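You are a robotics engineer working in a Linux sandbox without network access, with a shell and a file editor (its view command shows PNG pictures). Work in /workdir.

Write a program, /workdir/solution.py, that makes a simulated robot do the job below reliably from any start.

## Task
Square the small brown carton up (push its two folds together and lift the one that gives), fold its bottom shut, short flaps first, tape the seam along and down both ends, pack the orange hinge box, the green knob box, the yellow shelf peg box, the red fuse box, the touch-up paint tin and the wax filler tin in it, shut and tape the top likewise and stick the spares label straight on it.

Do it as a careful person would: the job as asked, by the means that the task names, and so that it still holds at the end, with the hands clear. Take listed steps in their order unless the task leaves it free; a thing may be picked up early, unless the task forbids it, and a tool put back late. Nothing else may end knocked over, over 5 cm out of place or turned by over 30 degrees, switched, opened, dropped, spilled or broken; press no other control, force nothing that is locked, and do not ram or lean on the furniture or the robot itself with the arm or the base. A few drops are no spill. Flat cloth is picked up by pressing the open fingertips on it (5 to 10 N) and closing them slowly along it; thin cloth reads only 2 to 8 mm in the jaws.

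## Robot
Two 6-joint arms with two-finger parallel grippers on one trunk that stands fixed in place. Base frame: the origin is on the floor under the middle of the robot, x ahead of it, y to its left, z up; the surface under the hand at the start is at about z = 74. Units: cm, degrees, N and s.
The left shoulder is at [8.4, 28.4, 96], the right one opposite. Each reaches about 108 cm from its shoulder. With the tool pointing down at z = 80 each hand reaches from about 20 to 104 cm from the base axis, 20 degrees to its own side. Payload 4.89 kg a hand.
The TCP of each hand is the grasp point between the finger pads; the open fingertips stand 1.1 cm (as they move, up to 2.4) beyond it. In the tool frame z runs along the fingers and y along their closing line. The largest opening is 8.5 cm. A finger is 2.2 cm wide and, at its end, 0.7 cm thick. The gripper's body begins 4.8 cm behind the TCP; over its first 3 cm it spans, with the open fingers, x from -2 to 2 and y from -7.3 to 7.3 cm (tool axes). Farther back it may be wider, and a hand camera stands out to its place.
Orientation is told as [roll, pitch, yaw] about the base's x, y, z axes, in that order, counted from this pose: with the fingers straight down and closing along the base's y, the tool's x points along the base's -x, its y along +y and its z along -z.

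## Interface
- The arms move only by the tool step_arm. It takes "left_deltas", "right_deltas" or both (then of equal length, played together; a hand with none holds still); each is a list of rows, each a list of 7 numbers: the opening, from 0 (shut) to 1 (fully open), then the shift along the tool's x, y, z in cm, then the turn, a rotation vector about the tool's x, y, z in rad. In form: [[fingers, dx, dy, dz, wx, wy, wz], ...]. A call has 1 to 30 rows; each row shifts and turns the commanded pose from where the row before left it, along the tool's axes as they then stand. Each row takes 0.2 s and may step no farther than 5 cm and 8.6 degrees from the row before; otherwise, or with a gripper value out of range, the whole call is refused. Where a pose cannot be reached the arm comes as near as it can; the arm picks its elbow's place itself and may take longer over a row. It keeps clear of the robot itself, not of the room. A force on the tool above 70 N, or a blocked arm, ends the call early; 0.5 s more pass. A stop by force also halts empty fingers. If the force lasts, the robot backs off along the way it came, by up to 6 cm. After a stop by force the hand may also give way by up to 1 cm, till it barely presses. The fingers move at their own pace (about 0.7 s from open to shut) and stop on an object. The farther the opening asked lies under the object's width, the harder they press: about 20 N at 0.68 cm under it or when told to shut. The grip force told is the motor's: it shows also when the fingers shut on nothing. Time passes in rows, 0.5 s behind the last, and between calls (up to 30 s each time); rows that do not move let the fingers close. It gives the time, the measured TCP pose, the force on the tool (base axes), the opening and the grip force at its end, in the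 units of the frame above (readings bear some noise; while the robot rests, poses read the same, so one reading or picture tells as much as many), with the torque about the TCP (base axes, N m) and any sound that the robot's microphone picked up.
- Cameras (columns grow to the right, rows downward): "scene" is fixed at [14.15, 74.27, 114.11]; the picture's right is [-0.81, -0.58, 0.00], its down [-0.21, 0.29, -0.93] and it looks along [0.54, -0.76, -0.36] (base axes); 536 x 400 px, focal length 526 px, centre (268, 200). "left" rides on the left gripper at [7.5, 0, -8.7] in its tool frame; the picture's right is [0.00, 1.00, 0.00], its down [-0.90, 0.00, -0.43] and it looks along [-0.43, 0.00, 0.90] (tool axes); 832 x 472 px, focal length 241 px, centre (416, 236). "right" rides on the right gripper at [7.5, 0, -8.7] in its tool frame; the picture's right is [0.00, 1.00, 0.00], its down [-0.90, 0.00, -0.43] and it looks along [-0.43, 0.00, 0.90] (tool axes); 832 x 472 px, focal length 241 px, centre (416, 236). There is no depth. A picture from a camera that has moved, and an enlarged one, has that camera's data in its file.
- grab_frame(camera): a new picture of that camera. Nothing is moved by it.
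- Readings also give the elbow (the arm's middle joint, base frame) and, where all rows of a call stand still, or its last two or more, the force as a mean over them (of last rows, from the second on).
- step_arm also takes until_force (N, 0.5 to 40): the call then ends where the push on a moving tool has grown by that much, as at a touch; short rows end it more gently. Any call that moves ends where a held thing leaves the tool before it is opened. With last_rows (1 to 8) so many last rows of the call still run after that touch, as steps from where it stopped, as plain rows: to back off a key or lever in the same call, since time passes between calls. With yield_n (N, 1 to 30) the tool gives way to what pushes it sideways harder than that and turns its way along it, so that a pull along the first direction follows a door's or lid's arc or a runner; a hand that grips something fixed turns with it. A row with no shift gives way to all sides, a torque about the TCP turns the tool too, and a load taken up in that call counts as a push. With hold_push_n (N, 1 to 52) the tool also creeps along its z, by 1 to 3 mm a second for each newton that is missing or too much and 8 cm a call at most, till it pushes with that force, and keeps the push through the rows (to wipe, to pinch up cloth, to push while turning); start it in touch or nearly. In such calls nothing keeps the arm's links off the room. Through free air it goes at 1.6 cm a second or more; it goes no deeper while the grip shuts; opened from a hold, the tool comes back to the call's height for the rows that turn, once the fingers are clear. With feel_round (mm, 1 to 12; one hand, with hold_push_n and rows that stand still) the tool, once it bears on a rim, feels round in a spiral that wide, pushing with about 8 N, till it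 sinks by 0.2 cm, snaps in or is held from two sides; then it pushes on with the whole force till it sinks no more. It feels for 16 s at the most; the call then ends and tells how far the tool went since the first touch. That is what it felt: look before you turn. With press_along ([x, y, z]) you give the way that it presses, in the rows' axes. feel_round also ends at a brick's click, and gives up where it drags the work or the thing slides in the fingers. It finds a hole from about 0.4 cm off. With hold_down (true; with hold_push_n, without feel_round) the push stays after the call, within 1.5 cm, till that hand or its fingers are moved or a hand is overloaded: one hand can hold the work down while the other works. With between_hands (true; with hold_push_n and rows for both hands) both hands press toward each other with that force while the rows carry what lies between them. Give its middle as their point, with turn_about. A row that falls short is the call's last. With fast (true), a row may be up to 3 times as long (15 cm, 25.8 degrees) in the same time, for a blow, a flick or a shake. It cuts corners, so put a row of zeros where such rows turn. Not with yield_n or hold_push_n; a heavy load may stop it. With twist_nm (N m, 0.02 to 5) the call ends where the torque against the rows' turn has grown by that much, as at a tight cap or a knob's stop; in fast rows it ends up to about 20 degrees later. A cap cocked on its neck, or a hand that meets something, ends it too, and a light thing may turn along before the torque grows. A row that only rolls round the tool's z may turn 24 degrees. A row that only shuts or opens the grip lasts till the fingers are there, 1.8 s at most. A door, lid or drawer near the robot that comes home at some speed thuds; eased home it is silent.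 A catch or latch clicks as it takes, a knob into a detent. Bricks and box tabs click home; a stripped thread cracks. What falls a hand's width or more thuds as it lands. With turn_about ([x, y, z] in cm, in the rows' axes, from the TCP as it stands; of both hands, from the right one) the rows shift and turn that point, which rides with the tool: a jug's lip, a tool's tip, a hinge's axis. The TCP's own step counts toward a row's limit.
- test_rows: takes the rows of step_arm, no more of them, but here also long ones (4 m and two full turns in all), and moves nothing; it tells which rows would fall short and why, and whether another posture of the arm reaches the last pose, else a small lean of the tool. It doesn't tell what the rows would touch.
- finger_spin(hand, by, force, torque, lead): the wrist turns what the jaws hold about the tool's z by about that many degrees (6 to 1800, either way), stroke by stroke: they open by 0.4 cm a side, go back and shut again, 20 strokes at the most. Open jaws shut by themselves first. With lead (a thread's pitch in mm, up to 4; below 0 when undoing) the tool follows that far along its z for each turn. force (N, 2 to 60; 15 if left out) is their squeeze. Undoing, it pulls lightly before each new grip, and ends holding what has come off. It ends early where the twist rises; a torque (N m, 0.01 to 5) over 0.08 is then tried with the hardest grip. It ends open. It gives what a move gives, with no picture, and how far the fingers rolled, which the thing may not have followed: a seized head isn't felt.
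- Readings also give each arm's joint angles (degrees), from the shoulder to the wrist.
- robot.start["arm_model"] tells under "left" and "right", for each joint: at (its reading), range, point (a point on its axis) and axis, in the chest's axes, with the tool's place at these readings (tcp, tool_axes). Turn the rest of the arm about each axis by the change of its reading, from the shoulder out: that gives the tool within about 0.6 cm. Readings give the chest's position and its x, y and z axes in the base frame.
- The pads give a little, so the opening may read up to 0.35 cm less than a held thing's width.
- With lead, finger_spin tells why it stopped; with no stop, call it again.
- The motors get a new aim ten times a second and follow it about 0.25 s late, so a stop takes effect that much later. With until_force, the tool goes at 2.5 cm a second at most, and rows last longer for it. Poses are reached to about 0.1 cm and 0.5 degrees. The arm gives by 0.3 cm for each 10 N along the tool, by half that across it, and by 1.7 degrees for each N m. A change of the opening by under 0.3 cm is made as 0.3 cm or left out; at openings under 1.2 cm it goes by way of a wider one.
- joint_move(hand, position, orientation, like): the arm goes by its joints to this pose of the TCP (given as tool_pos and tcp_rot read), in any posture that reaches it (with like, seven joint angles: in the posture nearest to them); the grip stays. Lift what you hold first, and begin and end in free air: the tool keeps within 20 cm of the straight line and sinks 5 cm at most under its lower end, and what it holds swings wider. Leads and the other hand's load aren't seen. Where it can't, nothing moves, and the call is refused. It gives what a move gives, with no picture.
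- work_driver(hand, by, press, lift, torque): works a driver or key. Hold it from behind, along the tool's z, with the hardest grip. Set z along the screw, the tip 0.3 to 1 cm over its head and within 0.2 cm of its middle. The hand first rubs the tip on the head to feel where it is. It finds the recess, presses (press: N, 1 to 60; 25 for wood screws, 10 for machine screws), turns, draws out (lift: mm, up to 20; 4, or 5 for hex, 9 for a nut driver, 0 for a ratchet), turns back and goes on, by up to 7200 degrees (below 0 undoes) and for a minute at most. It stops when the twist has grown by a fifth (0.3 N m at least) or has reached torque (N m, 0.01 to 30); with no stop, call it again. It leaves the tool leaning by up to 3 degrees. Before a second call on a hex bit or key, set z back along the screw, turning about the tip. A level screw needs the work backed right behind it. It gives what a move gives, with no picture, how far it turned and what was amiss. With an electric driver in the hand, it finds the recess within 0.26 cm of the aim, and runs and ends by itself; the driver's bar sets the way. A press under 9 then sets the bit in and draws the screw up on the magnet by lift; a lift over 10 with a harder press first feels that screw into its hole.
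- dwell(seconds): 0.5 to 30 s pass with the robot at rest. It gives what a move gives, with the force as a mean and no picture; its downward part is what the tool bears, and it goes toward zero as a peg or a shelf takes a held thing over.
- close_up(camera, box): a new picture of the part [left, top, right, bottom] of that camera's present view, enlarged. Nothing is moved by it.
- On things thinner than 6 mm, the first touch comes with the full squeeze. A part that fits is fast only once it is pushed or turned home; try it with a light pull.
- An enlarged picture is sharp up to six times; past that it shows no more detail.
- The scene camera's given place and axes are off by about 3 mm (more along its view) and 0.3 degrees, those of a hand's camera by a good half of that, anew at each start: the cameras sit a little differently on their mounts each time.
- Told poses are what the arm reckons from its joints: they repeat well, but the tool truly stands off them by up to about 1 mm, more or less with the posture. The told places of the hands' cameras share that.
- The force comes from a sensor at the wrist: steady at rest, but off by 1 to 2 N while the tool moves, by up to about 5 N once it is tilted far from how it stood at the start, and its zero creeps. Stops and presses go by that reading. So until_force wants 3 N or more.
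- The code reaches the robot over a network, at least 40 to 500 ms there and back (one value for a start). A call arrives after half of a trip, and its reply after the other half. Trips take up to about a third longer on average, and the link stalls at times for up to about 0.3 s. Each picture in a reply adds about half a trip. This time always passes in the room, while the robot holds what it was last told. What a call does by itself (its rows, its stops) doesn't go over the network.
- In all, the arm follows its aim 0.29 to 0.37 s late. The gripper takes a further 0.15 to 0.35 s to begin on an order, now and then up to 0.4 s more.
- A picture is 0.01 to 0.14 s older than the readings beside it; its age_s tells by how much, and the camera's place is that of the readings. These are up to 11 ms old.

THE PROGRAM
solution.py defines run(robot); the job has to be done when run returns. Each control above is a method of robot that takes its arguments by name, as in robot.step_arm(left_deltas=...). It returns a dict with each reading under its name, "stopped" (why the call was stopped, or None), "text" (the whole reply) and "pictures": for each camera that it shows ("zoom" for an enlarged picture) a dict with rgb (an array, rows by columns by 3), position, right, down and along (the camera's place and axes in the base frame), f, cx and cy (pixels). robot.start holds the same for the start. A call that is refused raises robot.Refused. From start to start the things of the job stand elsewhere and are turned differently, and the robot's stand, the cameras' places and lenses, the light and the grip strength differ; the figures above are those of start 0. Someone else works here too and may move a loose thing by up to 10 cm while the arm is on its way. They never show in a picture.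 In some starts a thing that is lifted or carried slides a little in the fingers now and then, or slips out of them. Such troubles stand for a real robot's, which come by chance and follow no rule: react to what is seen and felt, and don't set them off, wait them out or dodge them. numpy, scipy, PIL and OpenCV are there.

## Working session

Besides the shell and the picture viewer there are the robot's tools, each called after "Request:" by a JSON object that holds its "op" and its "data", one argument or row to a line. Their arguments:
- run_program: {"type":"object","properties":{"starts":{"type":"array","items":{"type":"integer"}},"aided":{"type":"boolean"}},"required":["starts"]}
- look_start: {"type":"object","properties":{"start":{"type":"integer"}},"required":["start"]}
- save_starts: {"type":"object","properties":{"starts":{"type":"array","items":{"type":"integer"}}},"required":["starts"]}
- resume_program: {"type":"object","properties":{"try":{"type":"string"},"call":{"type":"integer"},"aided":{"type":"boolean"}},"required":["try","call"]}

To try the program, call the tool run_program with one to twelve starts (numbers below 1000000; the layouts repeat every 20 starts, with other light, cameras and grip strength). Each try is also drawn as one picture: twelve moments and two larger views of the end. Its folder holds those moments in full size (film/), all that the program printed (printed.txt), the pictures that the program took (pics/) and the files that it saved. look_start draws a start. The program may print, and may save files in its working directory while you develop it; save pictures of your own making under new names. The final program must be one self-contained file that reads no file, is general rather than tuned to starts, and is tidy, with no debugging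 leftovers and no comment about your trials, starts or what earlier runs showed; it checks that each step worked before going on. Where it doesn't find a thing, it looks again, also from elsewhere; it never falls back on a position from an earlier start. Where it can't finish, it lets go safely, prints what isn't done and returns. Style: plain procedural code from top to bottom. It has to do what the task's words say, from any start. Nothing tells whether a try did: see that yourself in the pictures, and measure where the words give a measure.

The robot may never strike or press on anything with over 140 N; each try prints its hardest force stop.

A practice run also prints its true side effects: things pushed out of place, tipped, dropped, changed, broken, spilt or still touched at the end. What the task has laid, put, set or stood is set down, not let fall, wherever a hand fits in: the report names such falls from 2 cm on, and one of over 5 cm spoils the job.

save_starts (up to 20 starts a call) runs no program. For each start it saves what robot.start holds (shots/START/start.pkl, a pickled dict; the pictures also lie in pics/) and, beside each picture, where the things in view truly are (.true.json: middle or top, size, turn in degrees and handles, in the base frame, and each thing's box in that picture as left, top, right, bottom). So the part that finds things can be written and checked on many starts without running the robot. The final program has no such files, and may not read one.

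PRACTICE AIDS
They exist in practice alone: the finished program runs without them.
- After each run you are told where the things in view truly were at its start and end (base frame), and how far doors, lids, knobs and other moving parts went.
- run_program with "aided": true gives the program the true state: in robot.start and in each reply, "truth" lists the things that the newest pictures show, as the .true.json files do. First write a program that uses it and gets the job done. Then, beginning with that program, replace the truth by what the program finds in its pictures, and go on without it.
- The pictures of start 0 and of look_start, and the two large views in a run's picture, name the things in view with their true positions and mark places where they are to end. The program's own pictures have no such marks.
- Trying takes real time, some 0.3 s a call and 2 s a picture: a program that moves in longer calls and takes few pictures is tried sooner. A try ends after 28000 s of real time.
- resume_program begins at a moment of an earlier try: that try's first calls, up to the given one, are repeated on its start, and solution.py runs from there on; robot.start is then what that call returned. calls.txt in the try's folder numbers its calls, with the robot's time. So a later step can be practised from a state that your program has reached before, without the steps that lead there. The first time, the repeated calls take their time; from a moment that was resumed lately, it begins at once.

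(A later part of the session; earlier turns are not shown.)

```bash
cd /workdir && cat src/a_core.py src/z_run.py
```

```text
"""Set up a flat carton, close and tape its bottom, pack it, close and tape its top and label it.

Lengths are in cm, angles in degrees. A pose is (position, 3x3 orientation) in the base frame.
A place is (x, y, heading). In the carton's own frame, y runs along the seam and x across it.
"""
import itertools

import cv2
import numpy as np
from scipy.spatial.transform import Rotation

X, Y, Z = np.eye(3)
DOWN = np.diag([-1.0, 1.0, -1.0])      # fingers down, closing along y, camera toward the robot
HANDS = ("left", "right")
SIDE = {"left": 1, "right": -1}
TABLE = 74.0
SHOULDER = {hand: np.array([8, 41.6 * side, 95.5]) for hand, side in SIDE.items()}
REACH = 87.5                           # from the shoulder to the wrist
WRIST = 24.4                           # from the wrist to the TCP

S = {}                                 # the robot, its last reply, the commanded poses, what was found


class Failed(Exception):
    """A step that could not be made to work."""


# ---------------------------------------------------------------- geometry

def vec(*a):
    return np.array(a, float)


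def unit(v):
    return np.asarray(v, float) / np.linalg.norm(v)


def rot(axis, angle):
    return Rotation.from_rotvec(unit(axis) * np.radians(angle)).as_matrix()


def sin(angle):
    return np.sin(np.radians(angle))


def cos(angle):
    return np.cos(np.radians(angle))


def wrap(angle, period=360):
    return (angle + period / 2) % period - period / 2


def world(place, points):
    """Points given in the frame of a place on the table (z above the table), in the base frame."""
    return np.asarray(points, float) @ rot(Z, place[2]).T + vec(place[0], place[1], TABLE)


def block(xs, ys, zs):
    return np.array([(x, y, z) for x in xs for y in ys for z in zs], float)


def drum(x, y, radius, zs):
    return np.array([(x + radius * cos(a), y + radius * sin(a), z) for a in range(0, 360, 12) for z in zs])


def leaning(out, lean, up=Z):
    """Fingers along -up, the hand leaning toward `out`, the camera on that side."""
    z = -(up * cos(lean) + out * sin(lean))
    x = unit(out - z * (z @ out))
    return np.column_stack([x, np.cross(z, x), z])


def moved(pose, shift):
    return pose[0] + shift, pose[1]


def between(a, b, n):
    turn = Rotation.from_matrix(a[1].T @ b[1]).as_rotvec()
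    return [(a[0] + (b[0] - a[0]) * k / n, a[1] @ Rotation.from_rotvec(turn * k / n).as_matrix())
            for k in range(1, n + 1)]


def steps(a, b, length, angle):
    turn = np.degrees(Rotation.from_matrix(a[1].T @ b[1]).magnitude())
    return max(1, int(np.ceil(max(np.linalg.norm(b[0] - a[0]) / length, turn / angle) - 1e-6)))


def wrist_offset(hand, pose):
    return pose[0] - WRIST * pose[1][:, 2] - SHOULDER[hand]


def leaned_in(hand, pose):
    """The pose, leaned toward the shoulder as far as the arm's reach needs it."""
    offset = wrist_offset(hand, pose)
    axis = np.cross(pose[1][:, 2], unit(offset))
    return pose[0], rot(axis, np.degrees(max(np.linalg.norm(offset) - REACH, 0) / WRIST / np.linalg.norm(axis))) @ pose[1]


def drawn_in(hand, pose):
    """The pose, shifted toward the shoulder as far as the arm's reach needs it."""
    offset = wrist_offset(hand, pose)
    most = np.sqrt(REACH ** 2 - offset[2] ** 2)
    return moved(pose, np.r_[offset[:2], 0] * min(most / np.hypot(*offset[:2]) - 1, 0))


# ---------------------------------------------------------------- motion

def measured(hand):
    reply = S["reply"]
    turn = Rotation.from_euler("xyz", reply[hand + "_tcp_rot"], degrees=True).as_matrix()
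    return np.array(reply[hand + "_tool_pos"], float), turn @ DOWN


def width(hand):
    return S["reply"][hand + "_width"]


def tare(*hands):
    for hand in hands:
        S["zero", hand] = np.array(S["reply"][hand + "_force"], float)


def force(hand):
    return np.array(S["reply"][hand + "_force"], float) - S["zero", hand]


def begin(robot):
    S.clear()
    S.update(robot=robot, reply=robot.start, items={}, packed=set())
    for hand in HANDS:
        S[hand] = measured(hand)
        S["opening", hand], S["load", hand] = min(8.5, width(hand)), None
    tare(*HANDS)


def play(left=None, right=None, **options):
    """Take the hands through lists of poses, together. Tells why the robot stopped, if it did."""
    paths = {hand: list(path) for hand, path in zip(HANDS, (left, right)) if path is not None}
    fine = {hand: [] for hand in paths}
    for i in range(max(map(len, paths.values()))):
        legs = {hand: (fine[hand][-1] if i else S[hand], path[min(i, len(path) - 1)]) for hand, path in paths.items()}
        n = max(steps(a, b, 4.8, 8.4) for a, b in legs.values())
        for hand, (a, b) in legs.items():
            fine[hand] += between(a, b, n)
    for first in range(0, len(fine[hand]), 30):
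        rows = {}
        for hand, path in fine.items():
            rows[hand + "_deltas"] = []
            for p, R in path[first:first + 30]:
                p0, R0 = S[hand]
                row = np.r_[S["opening", hand] / 8.5, R0.T @ (p - p0), Rotation.from_matrix(R0.T @ R).as_rotvec()]
                rows[hand + "_deltas"].append(row.tolist())
                S[hand] = p, R
        S["reply"] = S["robot"].step_arm(**rows, **options)
        for hand in HANDS:
            if S["load", hand] and width(hand) < S["load", hand]["least"]:
                lost, S["load", hand] = S["load", hand], None
                S["lost at", lost["name"]] = measured(hand)[0]
                raise Failed(f"the {lost['name']} slipped out of the fingers")
        if S["reply"]["stopped"]:
            for hand in HANDS:
                S[hand] = measured(hand)
            return S["reply"]["stopped"]
    return None


def go(left=None, right=None, speed=4.0, turn=8.0, **options):
    """Straight moves to poses, at so many cm and degrees a row."""
    goals = {hand: pose for hand, pose in zip(HANDS, (left, right)) if pose is not None}
    n = max(steps(S[hand], pose, speed, turn) for hand, pose in goals.items())
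    return play(**{hand: between(S[hand], pose, n) for hand, pose in goals.items()}, **options)


def travel(left=None, right=None, speed=4.0, turn=8.0):
    """Straight moves that have to arrive. What the hands miss by is made good by their next move."""
    goals = {hand: pose for hand, pose in zip(HANDS, (left, right)) if pose is not None}
    for attempt in range(3):
        stop = go(**goals, speed=speed, turn=turn)
        for hand in goals:
            if steps(S[hand], measured(hand), 0.25, 0.7) > 1:
                S[hand] = measured(hand)
        if not stop and all(np.linalg.norm(S[hand][0] - pose[0]) < 0.8 for hand, pose in goals.items()):
            return
        if stop and "left the tool" not in stop:
            break
    raise Failed(f"a hand did not get to its place ({stop or 'out of reach'})")


def set_opening(**openings):
    """The openings, in cm, that the next rows ask for."""
    for hand, opening in openings.items():
        S["opening", hand] = float(np.clip(opening, 0, 8.5))


def grip(hand, opening):
    S["load", hand] = None
    set_opening(**{hand: opening})
    play(**{hand: [S[hand]]})


def grasp(hand, name, least, most):
    """Shuts the fingers on a thing of about that width. From then on, every move checks that it is still there."""
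    opening = S["opening", hand]
    grip(hand, 0)
    if least < width(hand) < most:
        S["load", hand] = dict(name=name, least=least - 0.3)
        return True
    grip(hand, opening)
    return False


def wrist_roll(hand, pose):
    """About how far the last joint is turned from its middle, where the camera faces the robot."""
    offset = wrist_offset(hand, pose)
    arm = np.degrees(np.arctan2(offset[1], offset[0]) + SIDE[hand] * np.arcsin(13.3 / np.hypot(*offset[:2])))
    return wrap(np.degrees(np.arctan2(pose[1][1, 1], pose[1][0, 1])) - 90 - arm)


def swivel(hand, goal):
    """A move in which the hand turns about the vertical the way that its last joint allows."""
    first, last = wrist_roll(hand, S[hand]), wrist_roll(hand, goal)
    if abs(last - first) > 110:
        half = (last - first) / 2
        middle = between((S[hand][0], rot(Z, half) @ S[hand][1]), (goal[0], rot(Z, -half) @ goal[1]), 2)[0]
        travel(**{hand: drawn_in(hand, middle)})
    travel(**{hand: goal})


def raise_hands(z, hands=HANDS):
    goals = {hand: leaned_in(hand, moved(S[hand], Z * (z - S[hand][0][2]))) for hand in hands if S[hand][0][2] < z - 0.1}
    if goals:
        travel(**goals)


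# ---------------------------------------------------------------- the job

# What to do, and how often it may be begun.
STEPS = [
    ("find the things", survey, 2),
    ("square the carton up", square_up, 2),
    ("stand it bottom up", stand_bottom_up, 1),
    ("fold the bottom shut", fold_flaps, 2),
    ("tape the bottom", tape_seam, 5),
    ("stand it upright", turn_upright, 1),
    ("pack it", pack, 10),
    ("fold the top shut", fold_flaps, 2),
    ("tape the top", tape_seam, 5),
    ("stick the label on", stick_label, 1),
]


def let_go():
    """Sets down whatever the hands hold and takes them clear."""
    for hand in HANDS:
        S[hand] = measured(hand)
    raise_hands(TABLE + 32)
    if S["load", "right"]:
        put_gun_back()
    if S["load", "left"]:
        bring_nearer()
    raise_hands(TABLE + 36)
    for hand in HANDS:
        grip(hand, 8.5)


def tried(step):
    """Runs a step. Returns what went wrong, if anything did."""
    try:
        step()
    except (Failed, S["robot"].Refused) as trouble:
        return str(trouble)
    return None


def run(robot):
    begin(robot)
    for number, (name, step, tries) in enumerate(STEPS):
        for attempt in range(tries):
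            trouble = tried(step)
            if trouble is None:
                break
            print(f"Trouble at the step '{name}': {trouble}.")
            tried(let_go)
        else:
            print("Not done: " + "; ".join(name for name, _, _ in STEPS[number:]) + ".")
            return
    tried(let_go)
    print("The carton is packed, taped and labelled.")
```

```bash
cd /workdir && cat src/b_see.py
```

```text
# ---------------------------------------------------------------- pictures

CAMERA = vec(7.5, 0, -8.7)             # in the tool frame
CAMERA_AXES = np.column_stack([vec(0, 1, 0), vec(-0.9024, 0, -0.431), vec(-0.431, 0, 0.9024)])
FINGER_ROW = 268                       # below this row the fingers come into the picture

# Colours as ranges of hue (degrees) and saturation in the plane of log(red / green), log(blue / green).
TABLE_COLOUR = vec(-0.15, 0.11)
CARD = (-75, -44, 0.2, 0.55)
TAPE = (-70, -44, 0.55, 0.95)
BLUE = (120, 160, 0.36, 2)

# Things to pack: length, width and height, whether round, and colour.
ITEMS = {
    "orange hinge box": ((8.5, 5.0, 3.6), False, (-66, -38, 0.72, 3)),
    "green knob box": ((7.0, 3.6, 3.6), False, (-160, -120, 0.35, 3)),
    "yellow shelf peg box": ((5.5, 4.0, 2.6), False, (-95, -70, 0.6, 3)),
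    "red fuse box": ((5.0, 3.0, 2.8), False, (-22, 12, 0.4, 3)),
    "touch-up paint tin": ((4.6, 4.6, 4.0), True, (115, 165, 0.28, 2)),
    "wax filler tin": ((5.0, 5.0, 2.4), True, (-52, -25, 0.3, 0.75)),
}


def project(picture, points):
    d = np.asarray(points, float) - picture["position"]
    depth = np.maximum(d @ picture["along"], 1e-3)
    return np.stack([picture["cx"] + picture["f"] * (d @ picture["right"]) / depth,
                     picture["cy"] + picture["f"] * (d @ picture["down"]) / depth], -1)


def sample(image, pixels):
    pixels = np.clip(pixels - 0.5, -1e4, 1e4).astype(np.float32)
    return cv2.remap(image, pixels[..., 0], pixels[..., 1], cv2.INTER_LINEAR, borderValue=0)


def develop(picture, hand, opening):
    """Adds the colours relative to the table, and which pixels the gripper leaves free."""
    light = np.log(cv2.GaussianBlur(picture["rgb"].astype(np.float32), (0, 0), 0.8) + 4)
    colour = np.dstack([light[..., 0] - light[..., 1], light[..., 2] - light[..., 1], light[..., 1]])
    rows, columns = np.indices(colour.shape[:2])
    across, down = (columns - picture["cx"]) / picture["f"], (rows - picture["cy"]) / picture["f"]
    picture["free"] = ((down < (FINGER_ROW - 236) / 241) | (down < 0.58) & (np.abs(across) < 0.041 * opening - 0.03))
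    if ("table colour", hand) not in S:
        pixels = project(picture, block(np.arange(62, 92), np.arange(-45, 55), (TABLE,)))[None]
        seen = sample(colour, pixels)[sample(picture["free"].astype(np.float32), pixels) > 0.99]
        blueness = seen[:, 1] - seen[:, 0]
        S["table colour", hand] = np.median(seen[np.abs(blueness - np.percentile(blueness, 72)) < 0.08], 0)
    red, blue, picture["light"] = np.moveaxis(colour - S["table colour", hand], -1, 0)
    picture["off table"] = np.hypot(red, blue)
    red, blue = red + TABLE_COLOUR[0], blue + TABLE_COLOUR[1]
    picture["hue"], picture["saturation"] = np.degrees(np.arctan2(blue, red)), np.hypot(red, blue)
    return picture


def photo(hand, points=None):
    """A picture from a hand; with points, enlarged to the part that shows them."""
    box = None
    if points is not None:
        p, R = measured(hand)
        right, down, along = (R @ CAMERA_AXES).T
        view = dict(position=p + R @ CAMERA, right=right, down=down, along=along, f=241.3, cx=416, cy=236)
        pixels = project(view, points)
        low, high = np.maximum(pixels.min(0), 0), np.minimum(pixels.max(0), (832, 472))
        if (high - low).min() > 20:
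            box = [int(v) for v in (*low, *high)]
    if box:
        picture = S["robot"].close_up(camera=hand, box=box)["pictures"]["zoom"]
    else:
        picture = S["robot"].grab_frame(camera=hand)["pictures"][hand]
    return develop(dict(picture), hand, width(hand))


def ramp(values, low, high):
    return np.clip((values - low) / (high - low), 0, 1).astype(np.float32)


def like(picture, colour):
    """1 where the picture has that colour, else 0."""
    hue, saturation = picture["hue"], picture["saturation"]
    return (ramp(hue - colour[0], -3, 3) * ramp(colour[1] - hue, -3, 3)
            * ramp(saturation / colour[2], 0.85, 1.15) * ramp(saturation / colour[3], 1.1, 0.9))


def white(picture):
    return ramp(picture["saturation"], 0.2, 0.12) * ramp(picture["light"], 0.05, 0.35)


def not_table(picture):
    return np.maximum(ramp(picture["off table"], 0.06, 0.17), ramp(picture["light"], -0.55, -0.85))


GRID = 0.25                            # cell of the plans of the table
PLAN_X, PLAN_Y = np.arange(35, 118, GRID), np.arange(-72, 78, GRID)


def plan(picture, image, height):
    """An image drawn on a level plane that high above the table; rows are x, columns y."""
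    x, y = np.meshgrid(PLAN_X, PLAN_Y, indexing="ij")
    pixels = project(picture, np.dstack([x, y, np.full_like(x, TABLE + height)]))
    return sample(image * picture["free"].astype(np.float32), pixels)


def cells(points):
    """Base-frame points as (column, row) of a plan."""
    points = np.asarray(points)
    return np.stack([points[..., 1] - PLAN_Y[0], points[..., 0] - PLAN_X[0]], -1) / GRID


def mean_near(layer, radius):
    """The mean of a plan over a disc around each cell."""
    n = 2 * int(radius / GRID) + 1
    disc = cv2.getStructuringElement(cv2.MORPH_ELLIPSE, (n, n)).astype(np.float32)
    return cv2.filter2D(layer, -1, disc / disc.sum(), borderType=cv2.BORDER_CONSTANT)


def peak(layer):
    i, j = np.unravel_index(layer.argmax(), layer.shape)
    return layer[i, j], vec(PLAN_X[i], PLAN_Y[j])


def around(point, radius):
    """A plan of the cells within that radius of a point."""
    return (np.hypot(PLAN_X[:, None] - point[0], PLAN_Y - point[1]) <= radius).astype(np.float32)


def match(picture, image, corners, headings, guess, where):
    """Where the silhouette of a convex thing best fills an image with nothing around it: (score, place)."""
    height, eye = corners[:, 2].mean(), picture["position"]
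    layer = plan(picture, image, height)
    best = (-np.inf, None)
    for heading in headings:
        points = world((*guess[:2], heading), corners)
        shadow = (eye + (points - eye) * ((eye[2] - TABLE - height) / (eye[2] - points[:, 2:])))[:, :2] - guess[:2]
        n = int(np.abs(shadow).max() / GRID) + 5
        inside = np.zeros((2 * n + 1, 2 * n + 1), np.float32)
        cv2.fillConvexPoly(inside, cv2.convexHull(np.int32(np.round(shadow[:, ::-1] / GRID + n))), 1)
        rim = cv2.dilate(inside, cv2.getStructuringElement(cv2.MORPH_ELLIPSE, (9, 9))) - inside
        score, spot = peak(cv2.filter2D(layer, -1, inside / inside.sum() - 0.7 * rim / rim.sum()) * where)
        if score > best[0]:
            best = (score, np.r_[spot, heading])
    return best


def fit(parts, place, reaches=(1.5, 0.8, 0.5, 0.4), turns=True):
    """Moves a place until the outlines of convex parts, (picture, image, corners), lie on the images' edges.

    Returns the place and the share of the visible outline that has an edge under it."""
    place, share = np.array(place, float), 0.0
    for reach in reaches:
        slopes, misses, weights = [], [], []
        for picture, image, corners in parts:
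            points = world(place, corners)
            pixels = project(picture, points)
            scale = picture["f"] / np.linalg.norm(points.mean(0) - picture["position"])
            hull = cv2.convexHull(pixels.astype(np.float32), returnPoints=False)[:, 0]
            spots, normals = [], []
            for i, j in zip(hull, np.roll(hull, -1)):
                n = int(np.linalg.norm(pixels[j] - pixels[i]) / (0.3 * scale) + 0.5)
                if n:
                    along = unit(pixels[j] - pixels[i])
                    spots += [points[i] + (points[j] - points[i]) * (k + 0.5) / n for k in range(n)]
                    normals += [(along[1], -along[0])] * n
            spots, normals = np.array(spots), np.array(normals)
            at = project(picture, spots)
            offsets = np.arange(-reach - 0.3, reach + 0.31, 0.03)
            probes = at[:, None] + normals[:, None] * offsets[None, :, None] * scale
            seen = sample(picture["free"].astype(np.float32), probes).min(1) > 0.99
            sums = np.cumsum(sample(image, probes), 1)
            drop = (2 * sums[:, 10:-10] - sums[:, :-20] - sums[:, 20:]) / 10
            best = (drop * (1 - 0.25 * (offsets[10:-10] / reach) ** 2)).argmax(1)
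            motions = (X, Y, np.cross(Z, spots - vec(place[0], place[1], 0)) * np.radians(1) * turns)
            slope = [((project(picture, spots + 0.01 * m) - at) * normals).sum(1) * 100 / scale for m in motions]
            slopes.append(np.transpose(slope + [np.ones(len(at))])[seen])
            misses.append(offsets[10:-10][best][seen] + 0.015)
            weights.append(ramp(drop[np.arange(len(best)), best], 0.15, 0.45)[seen])
        slopes, misses, weights = map(np.concatenate, (slopes, misses, weights))
        if weights.sum() < 8:
            return place, 0.0
        change = np.zeros(4)              # x, y, heading, and how far blur swells the outline
        for spread in (reach, reach / 2, reach / 4, reach / 4):
            w = weights / (1 + ((misses - slopes @ change) / spread) ** 2) ** 2
            normal = slopes.T @ (slopes * w[:, None]) + np.diag([0.3, 0.3, 0.002, 0.15 * w.sum()])
            change = np.linalg.solve(normal, slopes.T @ (w * misses))
        place += change[:3]
        share = (weights * (np.abs(misses - slopes @ change) < 0.25)).mean()
    return place, share


def item_corners(name):
    size, is_round, _ = ITEMS[name]
    if is_round:
        return drum(0, 0, size[0] / 2, (0, size[2]))
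    return block((-size[0] / 2, size[0] / 2), (-size[1] / 2, size[1] / 2), (0, size[2]))


def see_item(picture, name, where=1.0, exact=False):
    """The place of an item, or None; `where` is a plan of the cells that it may lie in."""
    size, is_round, colour = ITEMS[name]
    solid = not_table(picture)
    if is_round:
        solid = np.maximum(solid, ramp(picture["light"], -0.35, -0.6))
    own = like(picture, colour) * (ramp(picture["light"], -0.2, -0.45) if is_round else 1)
    alone = ramp(mean_near(plan(picture, 1 - solid, size[2] / 2), 7), 0.15, 0.3)
    amount, spot = peak(mean_near(plan(picture, own, size[2]), 2) * alone * where)
    if amount < 0.08:
        return None
    corners = item_corners(name)
    score, place = match(picture, solid, corners, [0] if is_round else range(0, 180, 10), spot, around(spot, 4))
    if score < 0.4:
        return None
    fitted, share = fit([(picture, solid, corners)], place, (0.8, 0.6, 0.5), not is_round)
    return fitted if share > 0.45 else None if exact else place


# The flat carton about its middle: its folds lie at y = +-17.75, its flaps' ends at x = +-12.45.
FLAT = np.vstack([block((-12.45, 12.45), (17.6,), (0, 0.7)), block((-12.45, 12.45), (-17.4,), (0, 1.1)),
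                  block((-5, 5), (17.75, -17.75), (0.35, 0.8))])


def see_flat(pictures):
    cards = [like(picture, CARD) for picture in pictures]
    score, place = max((match(picture, card, FLAT, range(-60, 61, 4), picture["position"], 1.0)
                        for picture, card in zip(pictures, cards)), key=lambda found: found[0])
    if score < 0.45:
        return None
    place, share = fit([(picture, card, FLAT) for picture, card in zip(pictures, cards)], place)
    return place if share > 0.5 else None


# The squared carton: half its outer width and length, and the length of a flap.
WIDE, LONG, FLAP = 7.6, 10.85, 7.4
WALL = 10.1
CARDBOARD = 0.35


def standing(long=90, short=90):
    """The carton on end, its upper long and short flaps folded in by these angles."""
    hinge = S["middle"] + WALL / 2
    x, y = WIDE - CARDBOARD - FLAP * sin(long) + CARDBOARD * cos(long), LONG - FLAP * sin(short)
    return np.vstack([block((-WIDE, WIDE), (-10.4, 10.4), (0.1, hinge)), block((-7.1, 7.1), (-LONG, LONG), (0.4, hinge - 0.2)),
                      block((-x, x), (-10.2, 10.2), (hinge + FLAP * cos(long) + CARDBOARD * sin(long),)),
                      block((-6.9, 6.9), (-y, y), (hinge - CARDBOARD + FLAP * cos(short),))])


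def lying(far, skew=0.0):
    """The carton on its side, open flaps toward the robot, its top that far to the right of its foot."""
    ends = (-WALL / 2 - FLAP, far)
    corners = np.vstack([block(ends, (-10.3, 10.3), (-WIDE, WIDE)), block(ends, (-LONG, LONG), (-7, 7))])
    return corners + np.outer(corners[:, 2], vec(0, -skew / 2 / WIDE, 0)) + Z * WIDE


def see_carton(pictures, shapes, guess):
    """The place of the carton, in one of these shapes, or None."""
    cards = [like(picture, CARD[:3] + TAPE[3:]) for picture in pictures]

    def fits(place):
        return [fit([(p, card, shape) for p, card in zip(pictures, cards)], place, (2.0, 1.0, 0.5, 0.4)) for shape in shapes]

    place, share = max(fits(guess), key=lambda found: found[1])
    if share < 0.65:
        seeds = [match(p, card, shapes[0], guess[2] + np.arange(-45, 46, 9), guess, around(guess, 16))[1]
                 for p, card in zip(pictures, cards)]
        place, share = max([(place, share)] + [found for seed in seeds for found in fits(seed)], key=lambda found: found[1])
    S["share"] = share
    return place if share > 0.45 else None


# The gun about the middle of its handle, its nose along x.
GUN_ROLL = vec(13.2, 2.6, 0)
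GUN_HANDLE = block((-6, 6), (-1, 1), (1.4, 4.4))


def see_gun(picture):
    """The gun's place and, fourth, 1 if it lies on its usual side or -1 if on the other."""
    roll, blue = like(picture, TAPE), like(picture, BLUE)
    amount, spot = peak(mean_near(plan(picture, blue, 5.4), 3) * ramp(mean_near(plan(picture, roll, 5.4), 5.5), 0, 0.45))
    if amount < 0.4:
        return None
    handles, line = plan(picture, blue, 3.5), block(np.arange(-5, 6), (-0.4, 0.4), (0,))
    found = []
    for face in (1, -1):
        hub = GUN_ROLL * vec(1, face, 1)
        places = [np.r_[spot - (rot(Z, a) @ hub)[:2], a] for a in range(-180, 180, 2)]
        place = max(places, key=lambda p: sample(handles, cells(world(p, line))[None] + 0.5).sum())
        parts = [(picture, like(picture, TAPE[:2] + (0.25, 2)), drum(*hub[:2], 5.5, (0.4, 5.4))), (picture, blue, GUN_HANDLE)]
        place = fit(parts, place, (1.2, 0.6, 0.4, 0.4))[0]
        found.append((sum(fit([part], place, (0.4,))[1] for part in parts) / 2 + 0.03 * face, np.r_[place, face]))
    share, place = max(found, key=lambda candidate: candidate[0])
    S["share"] = [c[0] for c in found]
    return place if share > 0.45 else None


# The label about its middle, its free end toward -x. Its far end bears a dark band.
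LABEL = (10.5, 7.0)
LABEL_BAND = 2.1
DISPENSER = 7.5


def label_paper(height):
    return block((-LABEL[0] / 2, LABEL[0] / 2 - LABEL_BAND), (-LABEL[1] / 2, LABEL[1] / 2), (height,))


def see_label(picture, height=DISPENSER, headings=range(-70, 71, 7), where=1.0):
    paper, bright = label_paper(height), white(picture)
    score, place = match(picture, bright, paper, headings, picture["position"], where)
    if score < 0.55:
        return None
    place, share = fit([(picture, bright, paper)], place, (0.8, 0.5, 0.4))
    return place if share > 0.6 else None
```

```bash
cd /workdir && cat src/c_square.py
```

```text
# ---------------------------------------------------------------- the table

def paint(corners, place, margin=0.0):
    """A plan of the footprint of a convex thing."""
    layer = np.zeros((len(PLAN_X), len(PLAN_Y)), np.uint8)
    cv2.fillConvexPoly(layer, cv2.convexHull(np.int32(np.round(cells(world(place, corners))))), 1)
    return (cv2.distanceTransform(1 - layer, cv2.DIST_L2, 5) * GRID <= margin).astype(np.float32)


def room_at(points):
    """How far these points are from anything on the table but the carton."""
    return sample(S["room"], cells(points)[None] + 0.5)[0]


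OVERVIEWS = ((0, 0, 0), (4, -12, -6), (-8, 8, 0))


def overview(shift):
    """A picture of the table from high above with each hand."""
    raise_hands(112)
    set_opening(left=8.5, right=8.5)
    R = rot(Y, -8) @ DOWN
    travel(left=(vec(62, 30, 124) + shift, R), right=(vec(62, -18, 124) + shift, R))
    return [photo(hand) for hand in HANDS]


def survey():
    """Finds the flat carton, the gun, the label, the table's edge and the free room."""
    for shift in OVERVIEWS:
        left, right = overview(shift)
        S["flat"], S["gun"] = see_flat([left, right]), see_gun(right)
        if S["flat"] is not None and S["gun"] is not None:
            S["label"] = see_label(right, where=(PLAN_Y < S["gun"][1] + 4) * around(S["gun"], 45))
            if S["label"] is not None:
                break
    else:
        raise Failed("the carton, the tape gun or the label was not found")
    S["gun home"] = S["gun"]
    bare = np.maximum(*(plan(picture, 1 - not_table(picture), 0) for picture in (left, right)))
    S["edge"] = PLAN_X[np.argmax(bare[:, (PLAN_Y > -40) & (PLAN_Y < 50)].mean(1) > 0.3)]
    free = (mean_near(bare, 0.5) > 0.45) | (paint(FLAT, S["flat"], 0.9) > 0) | (PLAN_X < S["edge"] + 1)[:, None]
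    free = cv2.morphologyEx(np.uint8(free), cv2.MORPH_CLOSE, np.ones((5, 5), np.uint8))
    S["room"] = cv2.distanceTransform(free, cv2.DIST_L2, 5) * GRID
    large = cv2.morphologyEx(1 - free, cv2.MORPH_OPEN, cv2.getStructuringElement(cv2.MORPH_ELLIPSE, (53, 53)))
    seen = sum(plan(picture, picture["free"], 0) for picture in (left, right)) > 0
    S["backdrop"] = cv2.distanceTransform(1 - large * seen, cv2.DIST_L2, 5) * GRID


def work_place():
    """Where the standing carton can be turned round freely and is within easy reach of both hands."""
    x, y = np.meshgrid(PLAN_X, PLAN_Y, indexing="ij")
    cost = (np.hypot(x - max(S["edge"] + 12, 63), 0.7 * (y - max(S["label"][1] + 38, S["gun"][1] + 23, 3)))
            + 6 * np.maximum(15 - S["room"], 0) + 6 * np.maximum(S["edge"] + 10 - x, 0))
    return np.r_[peak(-cost)[1], 0]


# ---------------------------------------------------------------- squaring up

TIP_EDGE = vec(-1.1, 0, 2.2)           # the inner edge of the half-open fingertips, in the tool frame
FOLD = 17.75
FINGER_ROOM = np.vstack([block(np.arange(-3.5, 3.6), (FOLD + 1.5, FOLD + 3, FOLD + 4.3), (0,)),
                         block(np.arange(-5, 5.1), (-FOLD - 1.5, -FOLD - 3.6), (0,))])
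FLAT_RIM = np.vstack([block((-12.45, 12.45), np.linspace(-FOLD, FOLD, 19), (0,)),
                      block(np.linspace(-12.45, 12.45, 13), (-FOLD, FOLD), (0,))])


def look_at_flat():
    """Measures the flat carton afresh from just above its folds."""
    raise_hands(100)
    set_opening(left=4.25, right=4.25)
    poses = {hand: leaned_in(hand, (world(S["flat"], (0, 13 * side, 27)), leaning(rot(Z, S["flat"][2]) @ Y * side, 8)))
             for hand, side in SIDE.items()}
    travel(**poses)
    place = see_flat([photo(hand) for hand in HANDS])
    if place is None or np.linalg.norm(place[:2] - S["flat"][:2]) > 2:
        survey()
        return False
    S["flat"] = place
    return True


def roomier_place():
    """The nearest place to which the flat carton can slide so that there is room at both folds."""
    flat = S["flat"]
    start = min(room_at(world(flat, FLAT_RIM)).min(), 0.8)

    def cost(change):
        way = min(room_at(world(flat + change * k, FLAT_RIM)).min() for k in (0.5, 1))
        fingers = room_at(world(flat + change, FINGER_ROOM))
        return (np.hypot(*change[:2]) + 0.2 * abs(change[2]) + 0.3 * max(abs(flat[2] + change[2]) - 20, 0)
                + 15 * max(start - way, 0) + 12 * max(0.5 - fingers.min(), 0) + 30 * (fingers < 0.1).mean()
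                + 5 * max(S["edge"] + 9 - flat[0] - change[0], 0))

    changes = block(np.arange(-8, 4.1), np.arange(-5, 5.1, 0.5), flat[2] * vec(0, -0.25, -0.5, -1))
    return flat + min(changes, key=cost)


def slide_flat(goal):
    """Presses on the flat carton with both hands and draws it along."""
    def poses(place, height):
        along = rot(Z, place[2]) @ Y
        return {hand: (world(place, (0, 11 * side, height + 2.2)), leaning(along * side, 0)) for hand, side in SIDE.items()}

    flat = S["flat"]
    travel(**poses(flat, 2.5))
    tare(*HANDS)
    go(**poses(flat, 0.45), speed=0.5)
    path = [poses(flat + (goal - flat) * k, 0.45) for k in np.linspace(0, 1, 13)[1:]]
    play_both(path)
    travel(**poses(goal, 4), speed=1)
    S["flat"] = goal


def play_both(path, **options):
    return play(**{hand: [poses[hand] for poses in path] for hand in HANDS}, **options)


def squaring_poses(angle, raised, press, floor):
    """Fingertips on the two folds of the carton, opened by `angle`, its left side raised by `raised`."""
    place = S["flat"]
    along = rot(Z, place[2]) @ Y
    hinge = world(place, (0, -3.25, CARDBOARD + floor))
    lean = np.interp(angle, (20, 90), (5, 25))
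    left, right = leaning(along, lean), leaning(-along, 5)
    left_tip = (hinge + 21 * (along * cos(raised) + Z * sin(raised)) + left[:, 2] * 1.2
                + along * (CARDBOARD * sin(min(angle, 90)) - press))
    left_tip -= left[:, 2] * min(left_tip[2] - TABLE - floor - 0.1, 0) / left[2, 2]
    left_tip[2] = max(left_tip[2], TABLE + floor + 0.1 + 2.2 * sin(lean))
    right_tip = (hinge + 14.5 * (Z * sin(angle - raised) - along * cos(angle - raised)) + along * press
                 + right[:, 2] * np.interp(angle, (2, 8, 40, 90), (0, 0.2, 0.4, 0.5)))
    return dict(left=(left_tip - left @ TIP_EDGE, left), right=(right_tip - right @ TIP_EDGE, right))


def push_folds():
    """Pushes the folds together, lifts the right one and bends the creases well past square, so that they stay."""
    beside = squaring_poses(2, 0, -0.9, 0)
    travel(**{hand: moved(pose, Z * 7) for hand, pose in beside.items()})
    if go(**{hand: moved(pose, Z * 0.6) for hand, pose in beside.items()}, until_force=6):
        return
    go(left=moved(beside["left"], -Z * 0.8), speed=0.15, until_force=4)
    floor = float(np.clip(measured("left")[0][2] - beside["left"][0][2] + 0.1, -0.3, 0.3))
    travel(**squaring_poses(2, 0, -0.9, floor))
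    tare(*HANDS)
    go(**squaring_poses(2, 0, 0.9, floor), speed=0.3)
    if squeeze(rot(Z, S["flat"][2]) @ Y) < 8:
        return
    opening = np.r_[np.arange(2.5, 8, 0.5), np.arange(8, 20, 1.5), np.arange(20, 135.1, 2.5)]
    play_both([squaring_poses(a, np.interp(a, (45, 90, 120, 150), (0, 20, 40, 62)),
                              np.interp(a, (6, 20, 50), (0.9, 0.15, 0)), floor) for a in opening])
    back = [squaring_poses(a, np.interp(a, (95, 135), (0, 51)), 0, floor) for a in np.linspace(135, 92, 18)[1:]]
    if play_both(back):
        travel(**back[-1], speed=1.5)


def squeeze(axis):
    """How hard the hands press toward each other; the axis points to the left hand."""
    return (force("left") - force("right")) @ axis / 2


def square_up():
    for attempt in range(7):
        if not look_at_flat():
            continue
        goal = roomier_place()
        if np.abs(goal - S["flat"]).max() > 0.7 and attempt < 3:
            slide_flat(goal)
            continue
        push_folds()
        along = rot(Z, S["flat"][2]) @ Y
        travel(left=moved(S["left"], along + Z * 3), right=moved(S["right"], Z * 3 - along * 2), speed=0.6)
        S["carton"] = np.r_[world(S["flat"], (0, 6.5, 0))[:2], S["flat"][2]]
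        if look_at_carton([lying(WALL / 2 + FLAP, skew) for skew in (0, 1.5, 3, 5)], needed=False):
            S["work"] = work_place()
            return
    raise Failed("the carton would not square up")


# ---------------------------------------------------------------- handling the squared carton

def watch_pose(hand, top, shift=0.0):
    out = Y * SIDE[hand]
    return leaned_in(hand, (vec(*S["carton"][:2], TABLE + top + 19 + shift) + out * (14 + shift), leaning(out, 18)))


def look_at_carton(shapes, hands=HANDS, needed=True, shift=0):
    """Measures the carton's place afresh. Returns the pictures that showed it."""
    top = max(shape[:, 2].max() for shape in shapes)
    raise_hands(TABLE + top + 6, hands)
    for farther in (0, 5):
        travel(**{hand: watch_pose(hand, min(top, 21), shift + farther) for hand in hands})
        pictures = [photo(hand) for hand in hands]
        place = see_carton(pictures, shapes, S["carton"])
        if place is not None:
            S["carton"] = place
            return pictures
    if needed:
        raise Failed("the carton does not stand as it should")
    return None


def carry(goal, heights, grab, roll=0, across=False):
    """Holds the carton between both hands and sets it down at another place.

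    `heights` are those of its middle before and after, `grab` is where the fingertips press, from its middle.
    With roll=1 it turns a quarter round its long axis, its near side up. `across` takes it by its long walls."""
    start = S["carton"]
    heading = wrap(start[2] + 90 * across, 180)
    axis, half = rot(Z, heading) @ Y, WIDE if across else LONG
    change = goal - start

    def poses(k, lift, gap):
        turn = rot(Z, change[2] * k) @ rot(axis, 90 * roll * k)
        middle = world(start + change * k, (0, 0, lift))
        up, result = turn @ rot(axis, -60 * roll) @ Z, {}
        for hand, side in SIDE.items():
            out = turn @ axis * side
            away = max(0, side * axis[0], side * (rot(Z, change[2]) @ axis)[0])
            spot = middle + turn @ rot(Z, heading) @ grab + out * (half + gap)
            R = leaning(out, 30 if roll else 22 - 20 * away, up)
            R = leaned_in(hand, (spot - R @ TIP_EDGE, R))[1]
            result[hand] = spot - R @ TIP_EDGE, R
        return result

    set_opening(left=4.6, right=4.6)
    travel(**poses(0, heights[0] + 11, 3))
    if go(**poses(0, heights[0], 3), until_force=6):
        return False
    tare(*HANDS)
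    gap = -0.35
    go(**poses(0, heights[0], gap), speed=0.5)
    if squeeze(axis) < 3:
        travel(**poses(0, heights[0], 3))
        return False
    gap -= np.clip((11 - squeeze(axis)) / 30, -0.2, 0.2)
    path = [poses(0, heights[0] + lift, gap) for lift in (0, 0.4, 0.8)]
    for k in np.linspace(0, 1, 19)[1:]:
        lift = (heights[0] * cos(90 * k) + heights[1] * sin(90 * k) + 1.5) if roll else heights[0] + 0.8
        path.append(poses(k, lift, gap))
    play_both(path)
    go(**poses(1, heights[1] - 0.1, gap), speed=0.4)
    travel(**poses(1, heights[1], 2), speed=0.6)
    travel(**poses(1, heights[1] + 11, 3))
    S["carton"] = np.r_[goal[:2], wrap(goal[2], 180)]
    return True


def quarter_turn(shapes, heights, grab):
    """Rolls the carton onto its next side, at the work place."""
    for attempt in range(3):
        if carry(S["work"], heights, grab, roll=1):
            return
        look_at_carton(shapes)
    raise Failed("the carton could not be turned")


OPEN_MIDDLE = WALL / 2 + FLAP          # height of the middle when the carton stands on its open flaps
SHUT_MIDDLE = WALL / 2 + CARDBOARD


def stand_bottom_up():
    quarter_turn([lying(OPEN_MIDDLE, skew) for skew in (0, 1.5, 3, 5)], (WIDE, OPEN_MIDDLE), vec(0, 0, 2))
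    S["middle"] = OPEN_MIDDLE


def turn_upright():
    quarter_turn([standing()], (OPEN_MIDDLE, WIDE), vec(-1, 0, 1))
    shapes = [lying(SHUT_MIDDLE)]
    look_at_carton(shapes)
    quarter_turn(shapes, (WIDE, SHUT_MIDDLE), vec(-2, 0, 1))
    S["middle"] = SHUT_MIDDLE


def astray():
    return np.linalg.norm(S["carton"][:2] - S["work"][:2]) > 4 or abs(S["carton"][2]) > 9


def swing(angle, across=False):
    """Turns the standing carton about the vertical and brings it back to the work place."""
    for attempt in range(3):
        goal = np.r_[S["work"][:2], S["carton"][2] + wrap(angle - S["carton"][2], 180)]
        if carry(goal, (S["middle"],) * 2, vec(0, 0, 2.2), across=across):
            return
        look_at_carton([standing()])
    raise Failed("the carton could not be turned round")
```

```bash
cd /workdir && cat src/d_close.py
```

```text
# ---------------------------------------------------------------- folding the flaps

def shut_top():
    """The height of the shut flaps' outer face above the table."""
    return S["middle"] + SHUT_MIDDLE


def flap_pose(hinge, out, angle, radius, R, tip):
    """Fingertips on the outer face of a flap that is folded in by `angle`, that far from its hinge."""
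    along, face = Z * cos(angle) - out * sin(angle), out * cos(angle) + Z * sin(angle)
    stand_off = CARDBOARD + 1.1 * abs(R[:, 0] @ face) + 0.7 * abs(R[:, 1] @ face)
    return hinge + along * radius + face * stand_off - R[:, 2] * tip, R


def fold_short_flaps():
    """Bends both short flaps far down into the carton, so that they spring back only to level."""
    def poses(angle, away=0.0, up=0.0):
        result = {}
        for hand, side in SIDE.items():
            out = rot(Z, S["carton"][2]) @ Y * side
            hinge = world(S["carton"], (0, 10.5 * side, shut_top() - 2 * CARDBOARD))
            R = leaning(out, np.interp(angle, (90, 170), (28, 7)))
            result[hand] = moved(flap_pose(hinge, out, angle, 4.2, R, 2.2), out * away + Z * up)
        return result

    for attempt in range(3):
        look_at_carton([standing(0, 0), standing(0, 85)])
        set_opening(left=3.0, right=3.0)
        travel(**poses(0, 3, 7))
        if not go(**poses(0, 1.2), until_force=5):
            break
    tare(*HANDS)
    play_both([poses(angle) for angle in np.linspace(0, 130, 21)])
    for angle in (143, 153, 162, 170):
        go(**poses(angle), speed=0.4)
        if max(np.linalg.norm(force(hand)) for hand in HANDS) > 14:
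            break
    if angle < 148:
        raise Failed("something is in the way of the short flaps")
    play_both([poses(a) for a in np.linspace(angle, 80, 12)])
    travel(**poses(80, 3, 10))


def fold_long_flaps():
    """Folds both long flaps down onto the short ones; they spring back half way."""
    def poses(angle, away=0.0, up=0.0):
        result, turn = {}, rot(Z, S["carton"][2])
        for hand, side in SIDE.items():
            out = turn @ X * -side
            hinge = world(S["carton"], (-7.25 * side, 0, shut_top() - CARDBOARD))
            radius = np.interp(angle, (10, 70), (6.0, 4.2))
            result[hand] = moved(flap_pose(hinge, out, angle, radius, leaning(turn @ Y * side, 42), 2.35), out * away + Z * up)
        return result

    for attempt in range(3):
        look_at_carton([standing(0, 85), standing(10, 85)])
        set_opening(left=0, right=0)
        travel(**poses(0, 1.5, 6))
        if not go(**poses(0, 1.2), until_force=5):
            break
    tare(*HANDS)
    angle = 8
    for attempt in range(40):
        go(**poses(angle), speed=0.4)
        if max(np.linalg.norm(force(hand)) for hand in HANDS) < 8 + attempt / 3:
            angle += 7
        if angle > 44:
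            play_both([poses(a) for a in np.linspace(angle, 91, 10)])
            angle = 91
            break
    play_both([poses(a) for a in np.linspace(angle, max(angle - 60, 0), 9)])
    travel(**poses(max(angle - 60, 0), 1, 9))
    return angle > 80


def fold_flaps():
    for attempt in range(3):
        fold_short_flaps()
        if fold_long_flaps():
            return
    raise Failed("the long flaps would not fold down")


# ---------------------------------------------------------------- the tape gun

GUN_GRIP = vec(3.5, 0, 3.2)            # where the TCP takes the handle, in the gun's frame
GUN_ROLLER = vec(23.7, -3.1, 2.9)
GUN_LEAN = 34                          # so far back that the handle's end bears on the hand
ROLLER_RADIUS = 1.2
TAPE_FORCE = 6.5


def gun_grip_pose(place, up=0.0):
    return world(place, GUN_GRIP + Z * up), rot(Z, place[2]) @ rot(Y, -GUN_LEAN) @ DOWN


def look_at_gun():
    """Measures the gun's place afresh. Tells whether it lies where it was thought to."""
    raise_hands(TABLE + 30, ["right"])
    set_opening(right=5.5)
    if abs(S["gun"][2]) < 45:
        swivel("right", gun_grip_pose(S["gun"], 28))
        travel(right=moved(gun_grip_pose(S["gun"], 15), rot(Z, S["gun"][2]) @ X * -4))
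    else:
        swivel("right", drawn_in("right", (world(S["gun"], (6, 0, 32)), DOWN)))
    place = see_gun(photo("right"))
    for shift in OVERVIEWS:
        if place is None:
            place = see_gun(overview(shift)[1])
    if place is None:
        raise Failed("the tape gun was not found")
    moved_by = np.linalg.norm(place[:2] - S["gun"][:2]) + 0.15 * abs(wrap(place[2] - S["gun"][2]))
    S["gun"] = place
    return moved_by < 3


def grasp_gun(pose):
    travel(right=moved(pose, Z * 5.5))
    if go(right=pose, speed=1, until_force=8) and S["right"][0][2] > pose[0][2] + 0.5:
        return False
    return grasp("right", "tape gun", 1.5, 2.7)


def lay_gun_right():
    """Takes a fallen gun by the end of its handle, lets it pivot till it hangs, and lays it down as it lay at first."""
    place, home, end, length = S["gun"], S["gun home"], vec(-3, 0, 3.1), 28.2
    pose = leaned_in("right", (world(place, end), gun_grip_pose(place)[1] @ rot(Z, 90 - 90 * place[3])))
    roll = wrist_roll("right", pose)
    pose = pose[0], rot(Z, np.clip(roll, -166, 166) - roll) @ pose[1]
    raise_hands(TABLE + 32, ["right"])
    swivel("right", drawn_in("right", moved(pose, Z * 28)))
    if not grasp_gun(pose):
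        return
    nose = rot(Z, place[2]) @ X
    play(right=[drawn_in("right", moved(pose, length * (Z * sin(a) + nose * 0.5 * (1 - cos(a))))) for a in range(3, 91, 3)])
    travel(right=drawn_in("right", moved(S["right"], Z * 9)), speed=2)
    nose, R = rot(Z, home[2]) @ X, rot(Z, home[2]) @ rot(Y, -42) @ DOWN
    arc = [drawn_in("right", (world(home, end + Z * (length - 2.6) * sin(a)) + nose * length * (1 - cos(a)), R))
           for a in range(90, -1, -3)]
    swivel("right", drawn_in("right", moved(arc[0], Z * 9)))
    travel(right=arc[0], speed=1.5)
    if not play(right=arc[1:-1], until_force=25):
        go(right=moved(arc[-1], -Z * 0.4), speed=0.3, until_force=5)
    grip("right", 5.5)
    S["gun"] = home


def take_gun():
    for attempt in range(8):
        if not look_at_gun():
            continue
        place = S["gun"]
        if ("lost at", "tape gun") not in S and np.linalg.norm(place[:2] - S["gun home"][:2]) > 2:
            S["gun home"] = place
        if place[3] < 0 or abs(place[2]) > 60:
            lay_gun_right()
        elif grasp_gun(gun_grip_pose(place)):
            travel(right=gun_grip_pose(place, 4), speed=0.8)
            travel(right=gun_grip_pose(place, 32), speed=3)
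            S["roller"], S["gun lean"] = GUN_ROLLER - GUN_GRIP, GUN_LEAN + 5
            return
    raise Failed("the tape gun could not be picked up")


def put_gun_back():
    S["gun"] = S["gun home"]
    travel(right=gun_grip_pose(S["gun"], 32), speed=3, turn=6)
    travel(right=gun_grip_pose(S["gun"], 9), speed=3)
    if not go(right=gun_grip_pose(S["gun"], 1.5), speed=1.5, until_force=14):
        go(right=gun_grip_pose(S["gun"], -0.6), speed=0.3, until_force=5)
    grip("right", 5.5)
    S.pop(("lost at", "tape gun"), None)
    travel(right=gun_grip_pose(S["gun"], 28))


def gun_axes(slant):
    """The gun upright over the seam, its nose down and, by `slant`, toward the left."""
    along = rot(Z, S["carton"][2]) @ Y
    nose = along * sin(slant) - Z * cos(slant)
    roll_side = -Z * sin(slant) - along * cos(slant)
    return np.column_stack([nose, roll_side, np.cross(nose, roll_side)])


def gun_pose(along, up, slant):
    """The hand's pose with the middle of the roller that far along the seam and above the shut flaps."""
    axes = gun_axes(slant)
    return world(S["carton"], (0, along, shut_top() + up)) - axes @ S["roller"], axes @ rot(Y, -S["gun lean"]) @ DOWN


def sight_gun():
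    """The gun pivots in the pads until its handle bears on the hand. The left camera tells how far it did."""
    across = np.arange(-10, 10, 0.05)
    for attempt in range(4):
        travel(right=gun_pose(-16, 6, 25), speed=3, turn=6)
        lines = np.array([world(S["carton"], block(across, (-16,), (shut_top() + up,))) for up in (5.7, 6.2, 6.7)])
        picture = photo("left", lines[1, [0, -1]] + Z * vec(-5, 5)[:, None])
        band = np.median(sample(like(picture, TAPE[:3] + (3,)), project(picture, lines)), 0)
        filled = np.convolve(band, np.where(np.abs(np.arange(-60, 61)) <= 48, 1, -1) / 97, "same")
        if filled.max() < 0.5:
            return False
        off = across[filled.argmax()]
        S["gun lean"] += np.degrees(np.arcsin(off / S["roller"][0]))
        if abs(off) < 1.5:
            return True
    return False


def hold_pose(up):
    R = leaning(rot(Z, S["carton"][2]) @ Y, 30)
    return world(S["carton"], (0, 6, shut_top() + up + 0.55)) - R[:, 2] * 1.9, R


def hold_shut():
    """The left hand presses both long flaps down and keeps the carton from sliding."""
    up = -0.7
    for attempt in range(5):
        go(left=hold_pose(up), speed=0.6)
        missing = 16 - force("left")[2]
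        if abs(missing) < 3 and abs(up + 0.9) < 0.7:
            return
        up -= np.clip(missing / 22, -0.4, 0.4)
    raise Failed("the long flaps would not lie flat")


def tape_stroke():
    """Rolls tape up the right end wall and along the seam to beyond its middle."""
    along = rot(Z, S["carton"][2]) @ Y
    on_wall, on_top, wall = 57, 15, -LONG - ROLLER_RADIUS

    def touch(pose, way):
        """How much sooner than at that pose the roller touches."""
        travel(right=moved(pose, -way * 2))
        tare("right")
        if not go(right=moved(pose, way * 1.5), speed=0.15, until_force=3):
            raise Failed("the roller did not meet the carton")
        sooner = (pose[0] - measured("right")[0]) @ way
        travel(right=moved(pose, -way * 2.5))
        return sooner

    def press(pose_at, depth, way):
        """Goes to a pose and finds the depth at which the roller presses as it should."""
        go(right=pose_at(depth), speed=0.4, turn=4)
        for attempt in range(3):
            missing = TAPE_FORCE + force("right") @ way
            if abs(missing) < 1.0:
                break
            depth += np.clip(missing / 12, -0.3, 0.3)
            go(right=pose_at(depth), speed=0.3)
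        return depth

    travel(right=gun_pose(-10, 7, on_top), speed=3, turn=6)
    sooner = [touch(gun_pose(-7, ROLLER_RADIUS, on_top), -Z)]
    travel(right=gun_pose(wall - 3, 3.5, on_wall), speed=3, turn=6)
    sooner.append(touch(gun_pose(wall, -2.5, on_wall), along))
    S["roller"][:2] += np.linalg.solve([(-Z @ gun_axes(on_top))[:2], (along @ gun_axes(on_wall))[:2]], sooner)

    hold_shut()
    travel(right=gun_pose(wall - 1, -4.9, on_wall))
    tare("right")
    depth = 0.45
    for up in (-4.9, -3.5, -2.1, -0.7):
        depth = press(lambda d: gun_pose(wall + d, up, on_wall), depth, along)
    S["carton"][:2] += along[:2] * (depth - 0.45)
    corner = [(wall + 0.3, -0.2), (wall + 0.25, 0.4), (wall + 0.45, 0.9), (wall + 0.9, 1.3), (wall + 1.5, 1.5), (-9.8, 1.5)]
    play(right=[gun_pose(*spot, slant) for spot, slant in zip(corner, np.linspace(on_wall, on_top, 7)[1:])])
    tare("right")
    depth = 0.3
    for spot in (-9.8, -8.3, -6.5, -4.5, -2.5, -0.5, 1.5):
        depth = press(lambda d: gun_pose(spot, ROLLER_RADIUS - d, on_top), depth, -Z)
    travel(right=gun_pose(0, 4, on_top), speed=1)


def tape_shows(pictures, hand):
    """Whether tape lies on the half of the seam on that hand's side, and down the wall there."""
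    def orange(picture, along, height):
        points = np.array([world(S["carton"], block((x,), np.multiply(along, SIDE[hand]), height)) for x in (-1.2, 1.2)])
        return sample(like(picture, TAPE[:2] + (0.5, 3)), project(picture, points)).max(0)

    seam = np.maximum(*(orange(picture, np.arange(0.9, 9.5, 1.7), (shut_top() + 0.2,)) for picture in pictures))
    wall = orange(pictures[HANDS.index(hand)], (LONG,), shut_top() - vec(1.5, 2.8, 4.1))
    return min(seam.min(), wall.min()) > 0.5


def tape_half():
    """Tapes the right half of the seam and the right end wall."""
    take_gun()
    set_opening(left=8.5)
    look_at_carton([standing(), standing(44)], ["left"])
    if sight_gun():
        set_opening(left=6.0)
        travel(left=hold_pose(7))
        tare("left")
        hold_shut()
        tape_stroke()
        travel(left=hold_pose(8), right=gun_pose(-20, 15, 45), speed=3, turn=6)
    put_gun_back()


def tape_seam():
    """Tapes one half of the seam, turns the carton round in three goes and tapes the other half."""
    for attempt in range(10):
        pictures = look_at_carton([standing(), standing(44)])
        if astray():
            swing(0, across=abs(S["carton"][2]) > 65)
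        elif not tape_shows(pictures, "right"):
            tape_half()
        elif not tape_shows(pictures, "left"):
            swing(50)
            look_at_carton([standing()])
            swing(130, across=True)
            look_at_carton([standing()])
            swing(180)
        else:
            return
    raise Failed("the tape would not stick")
```

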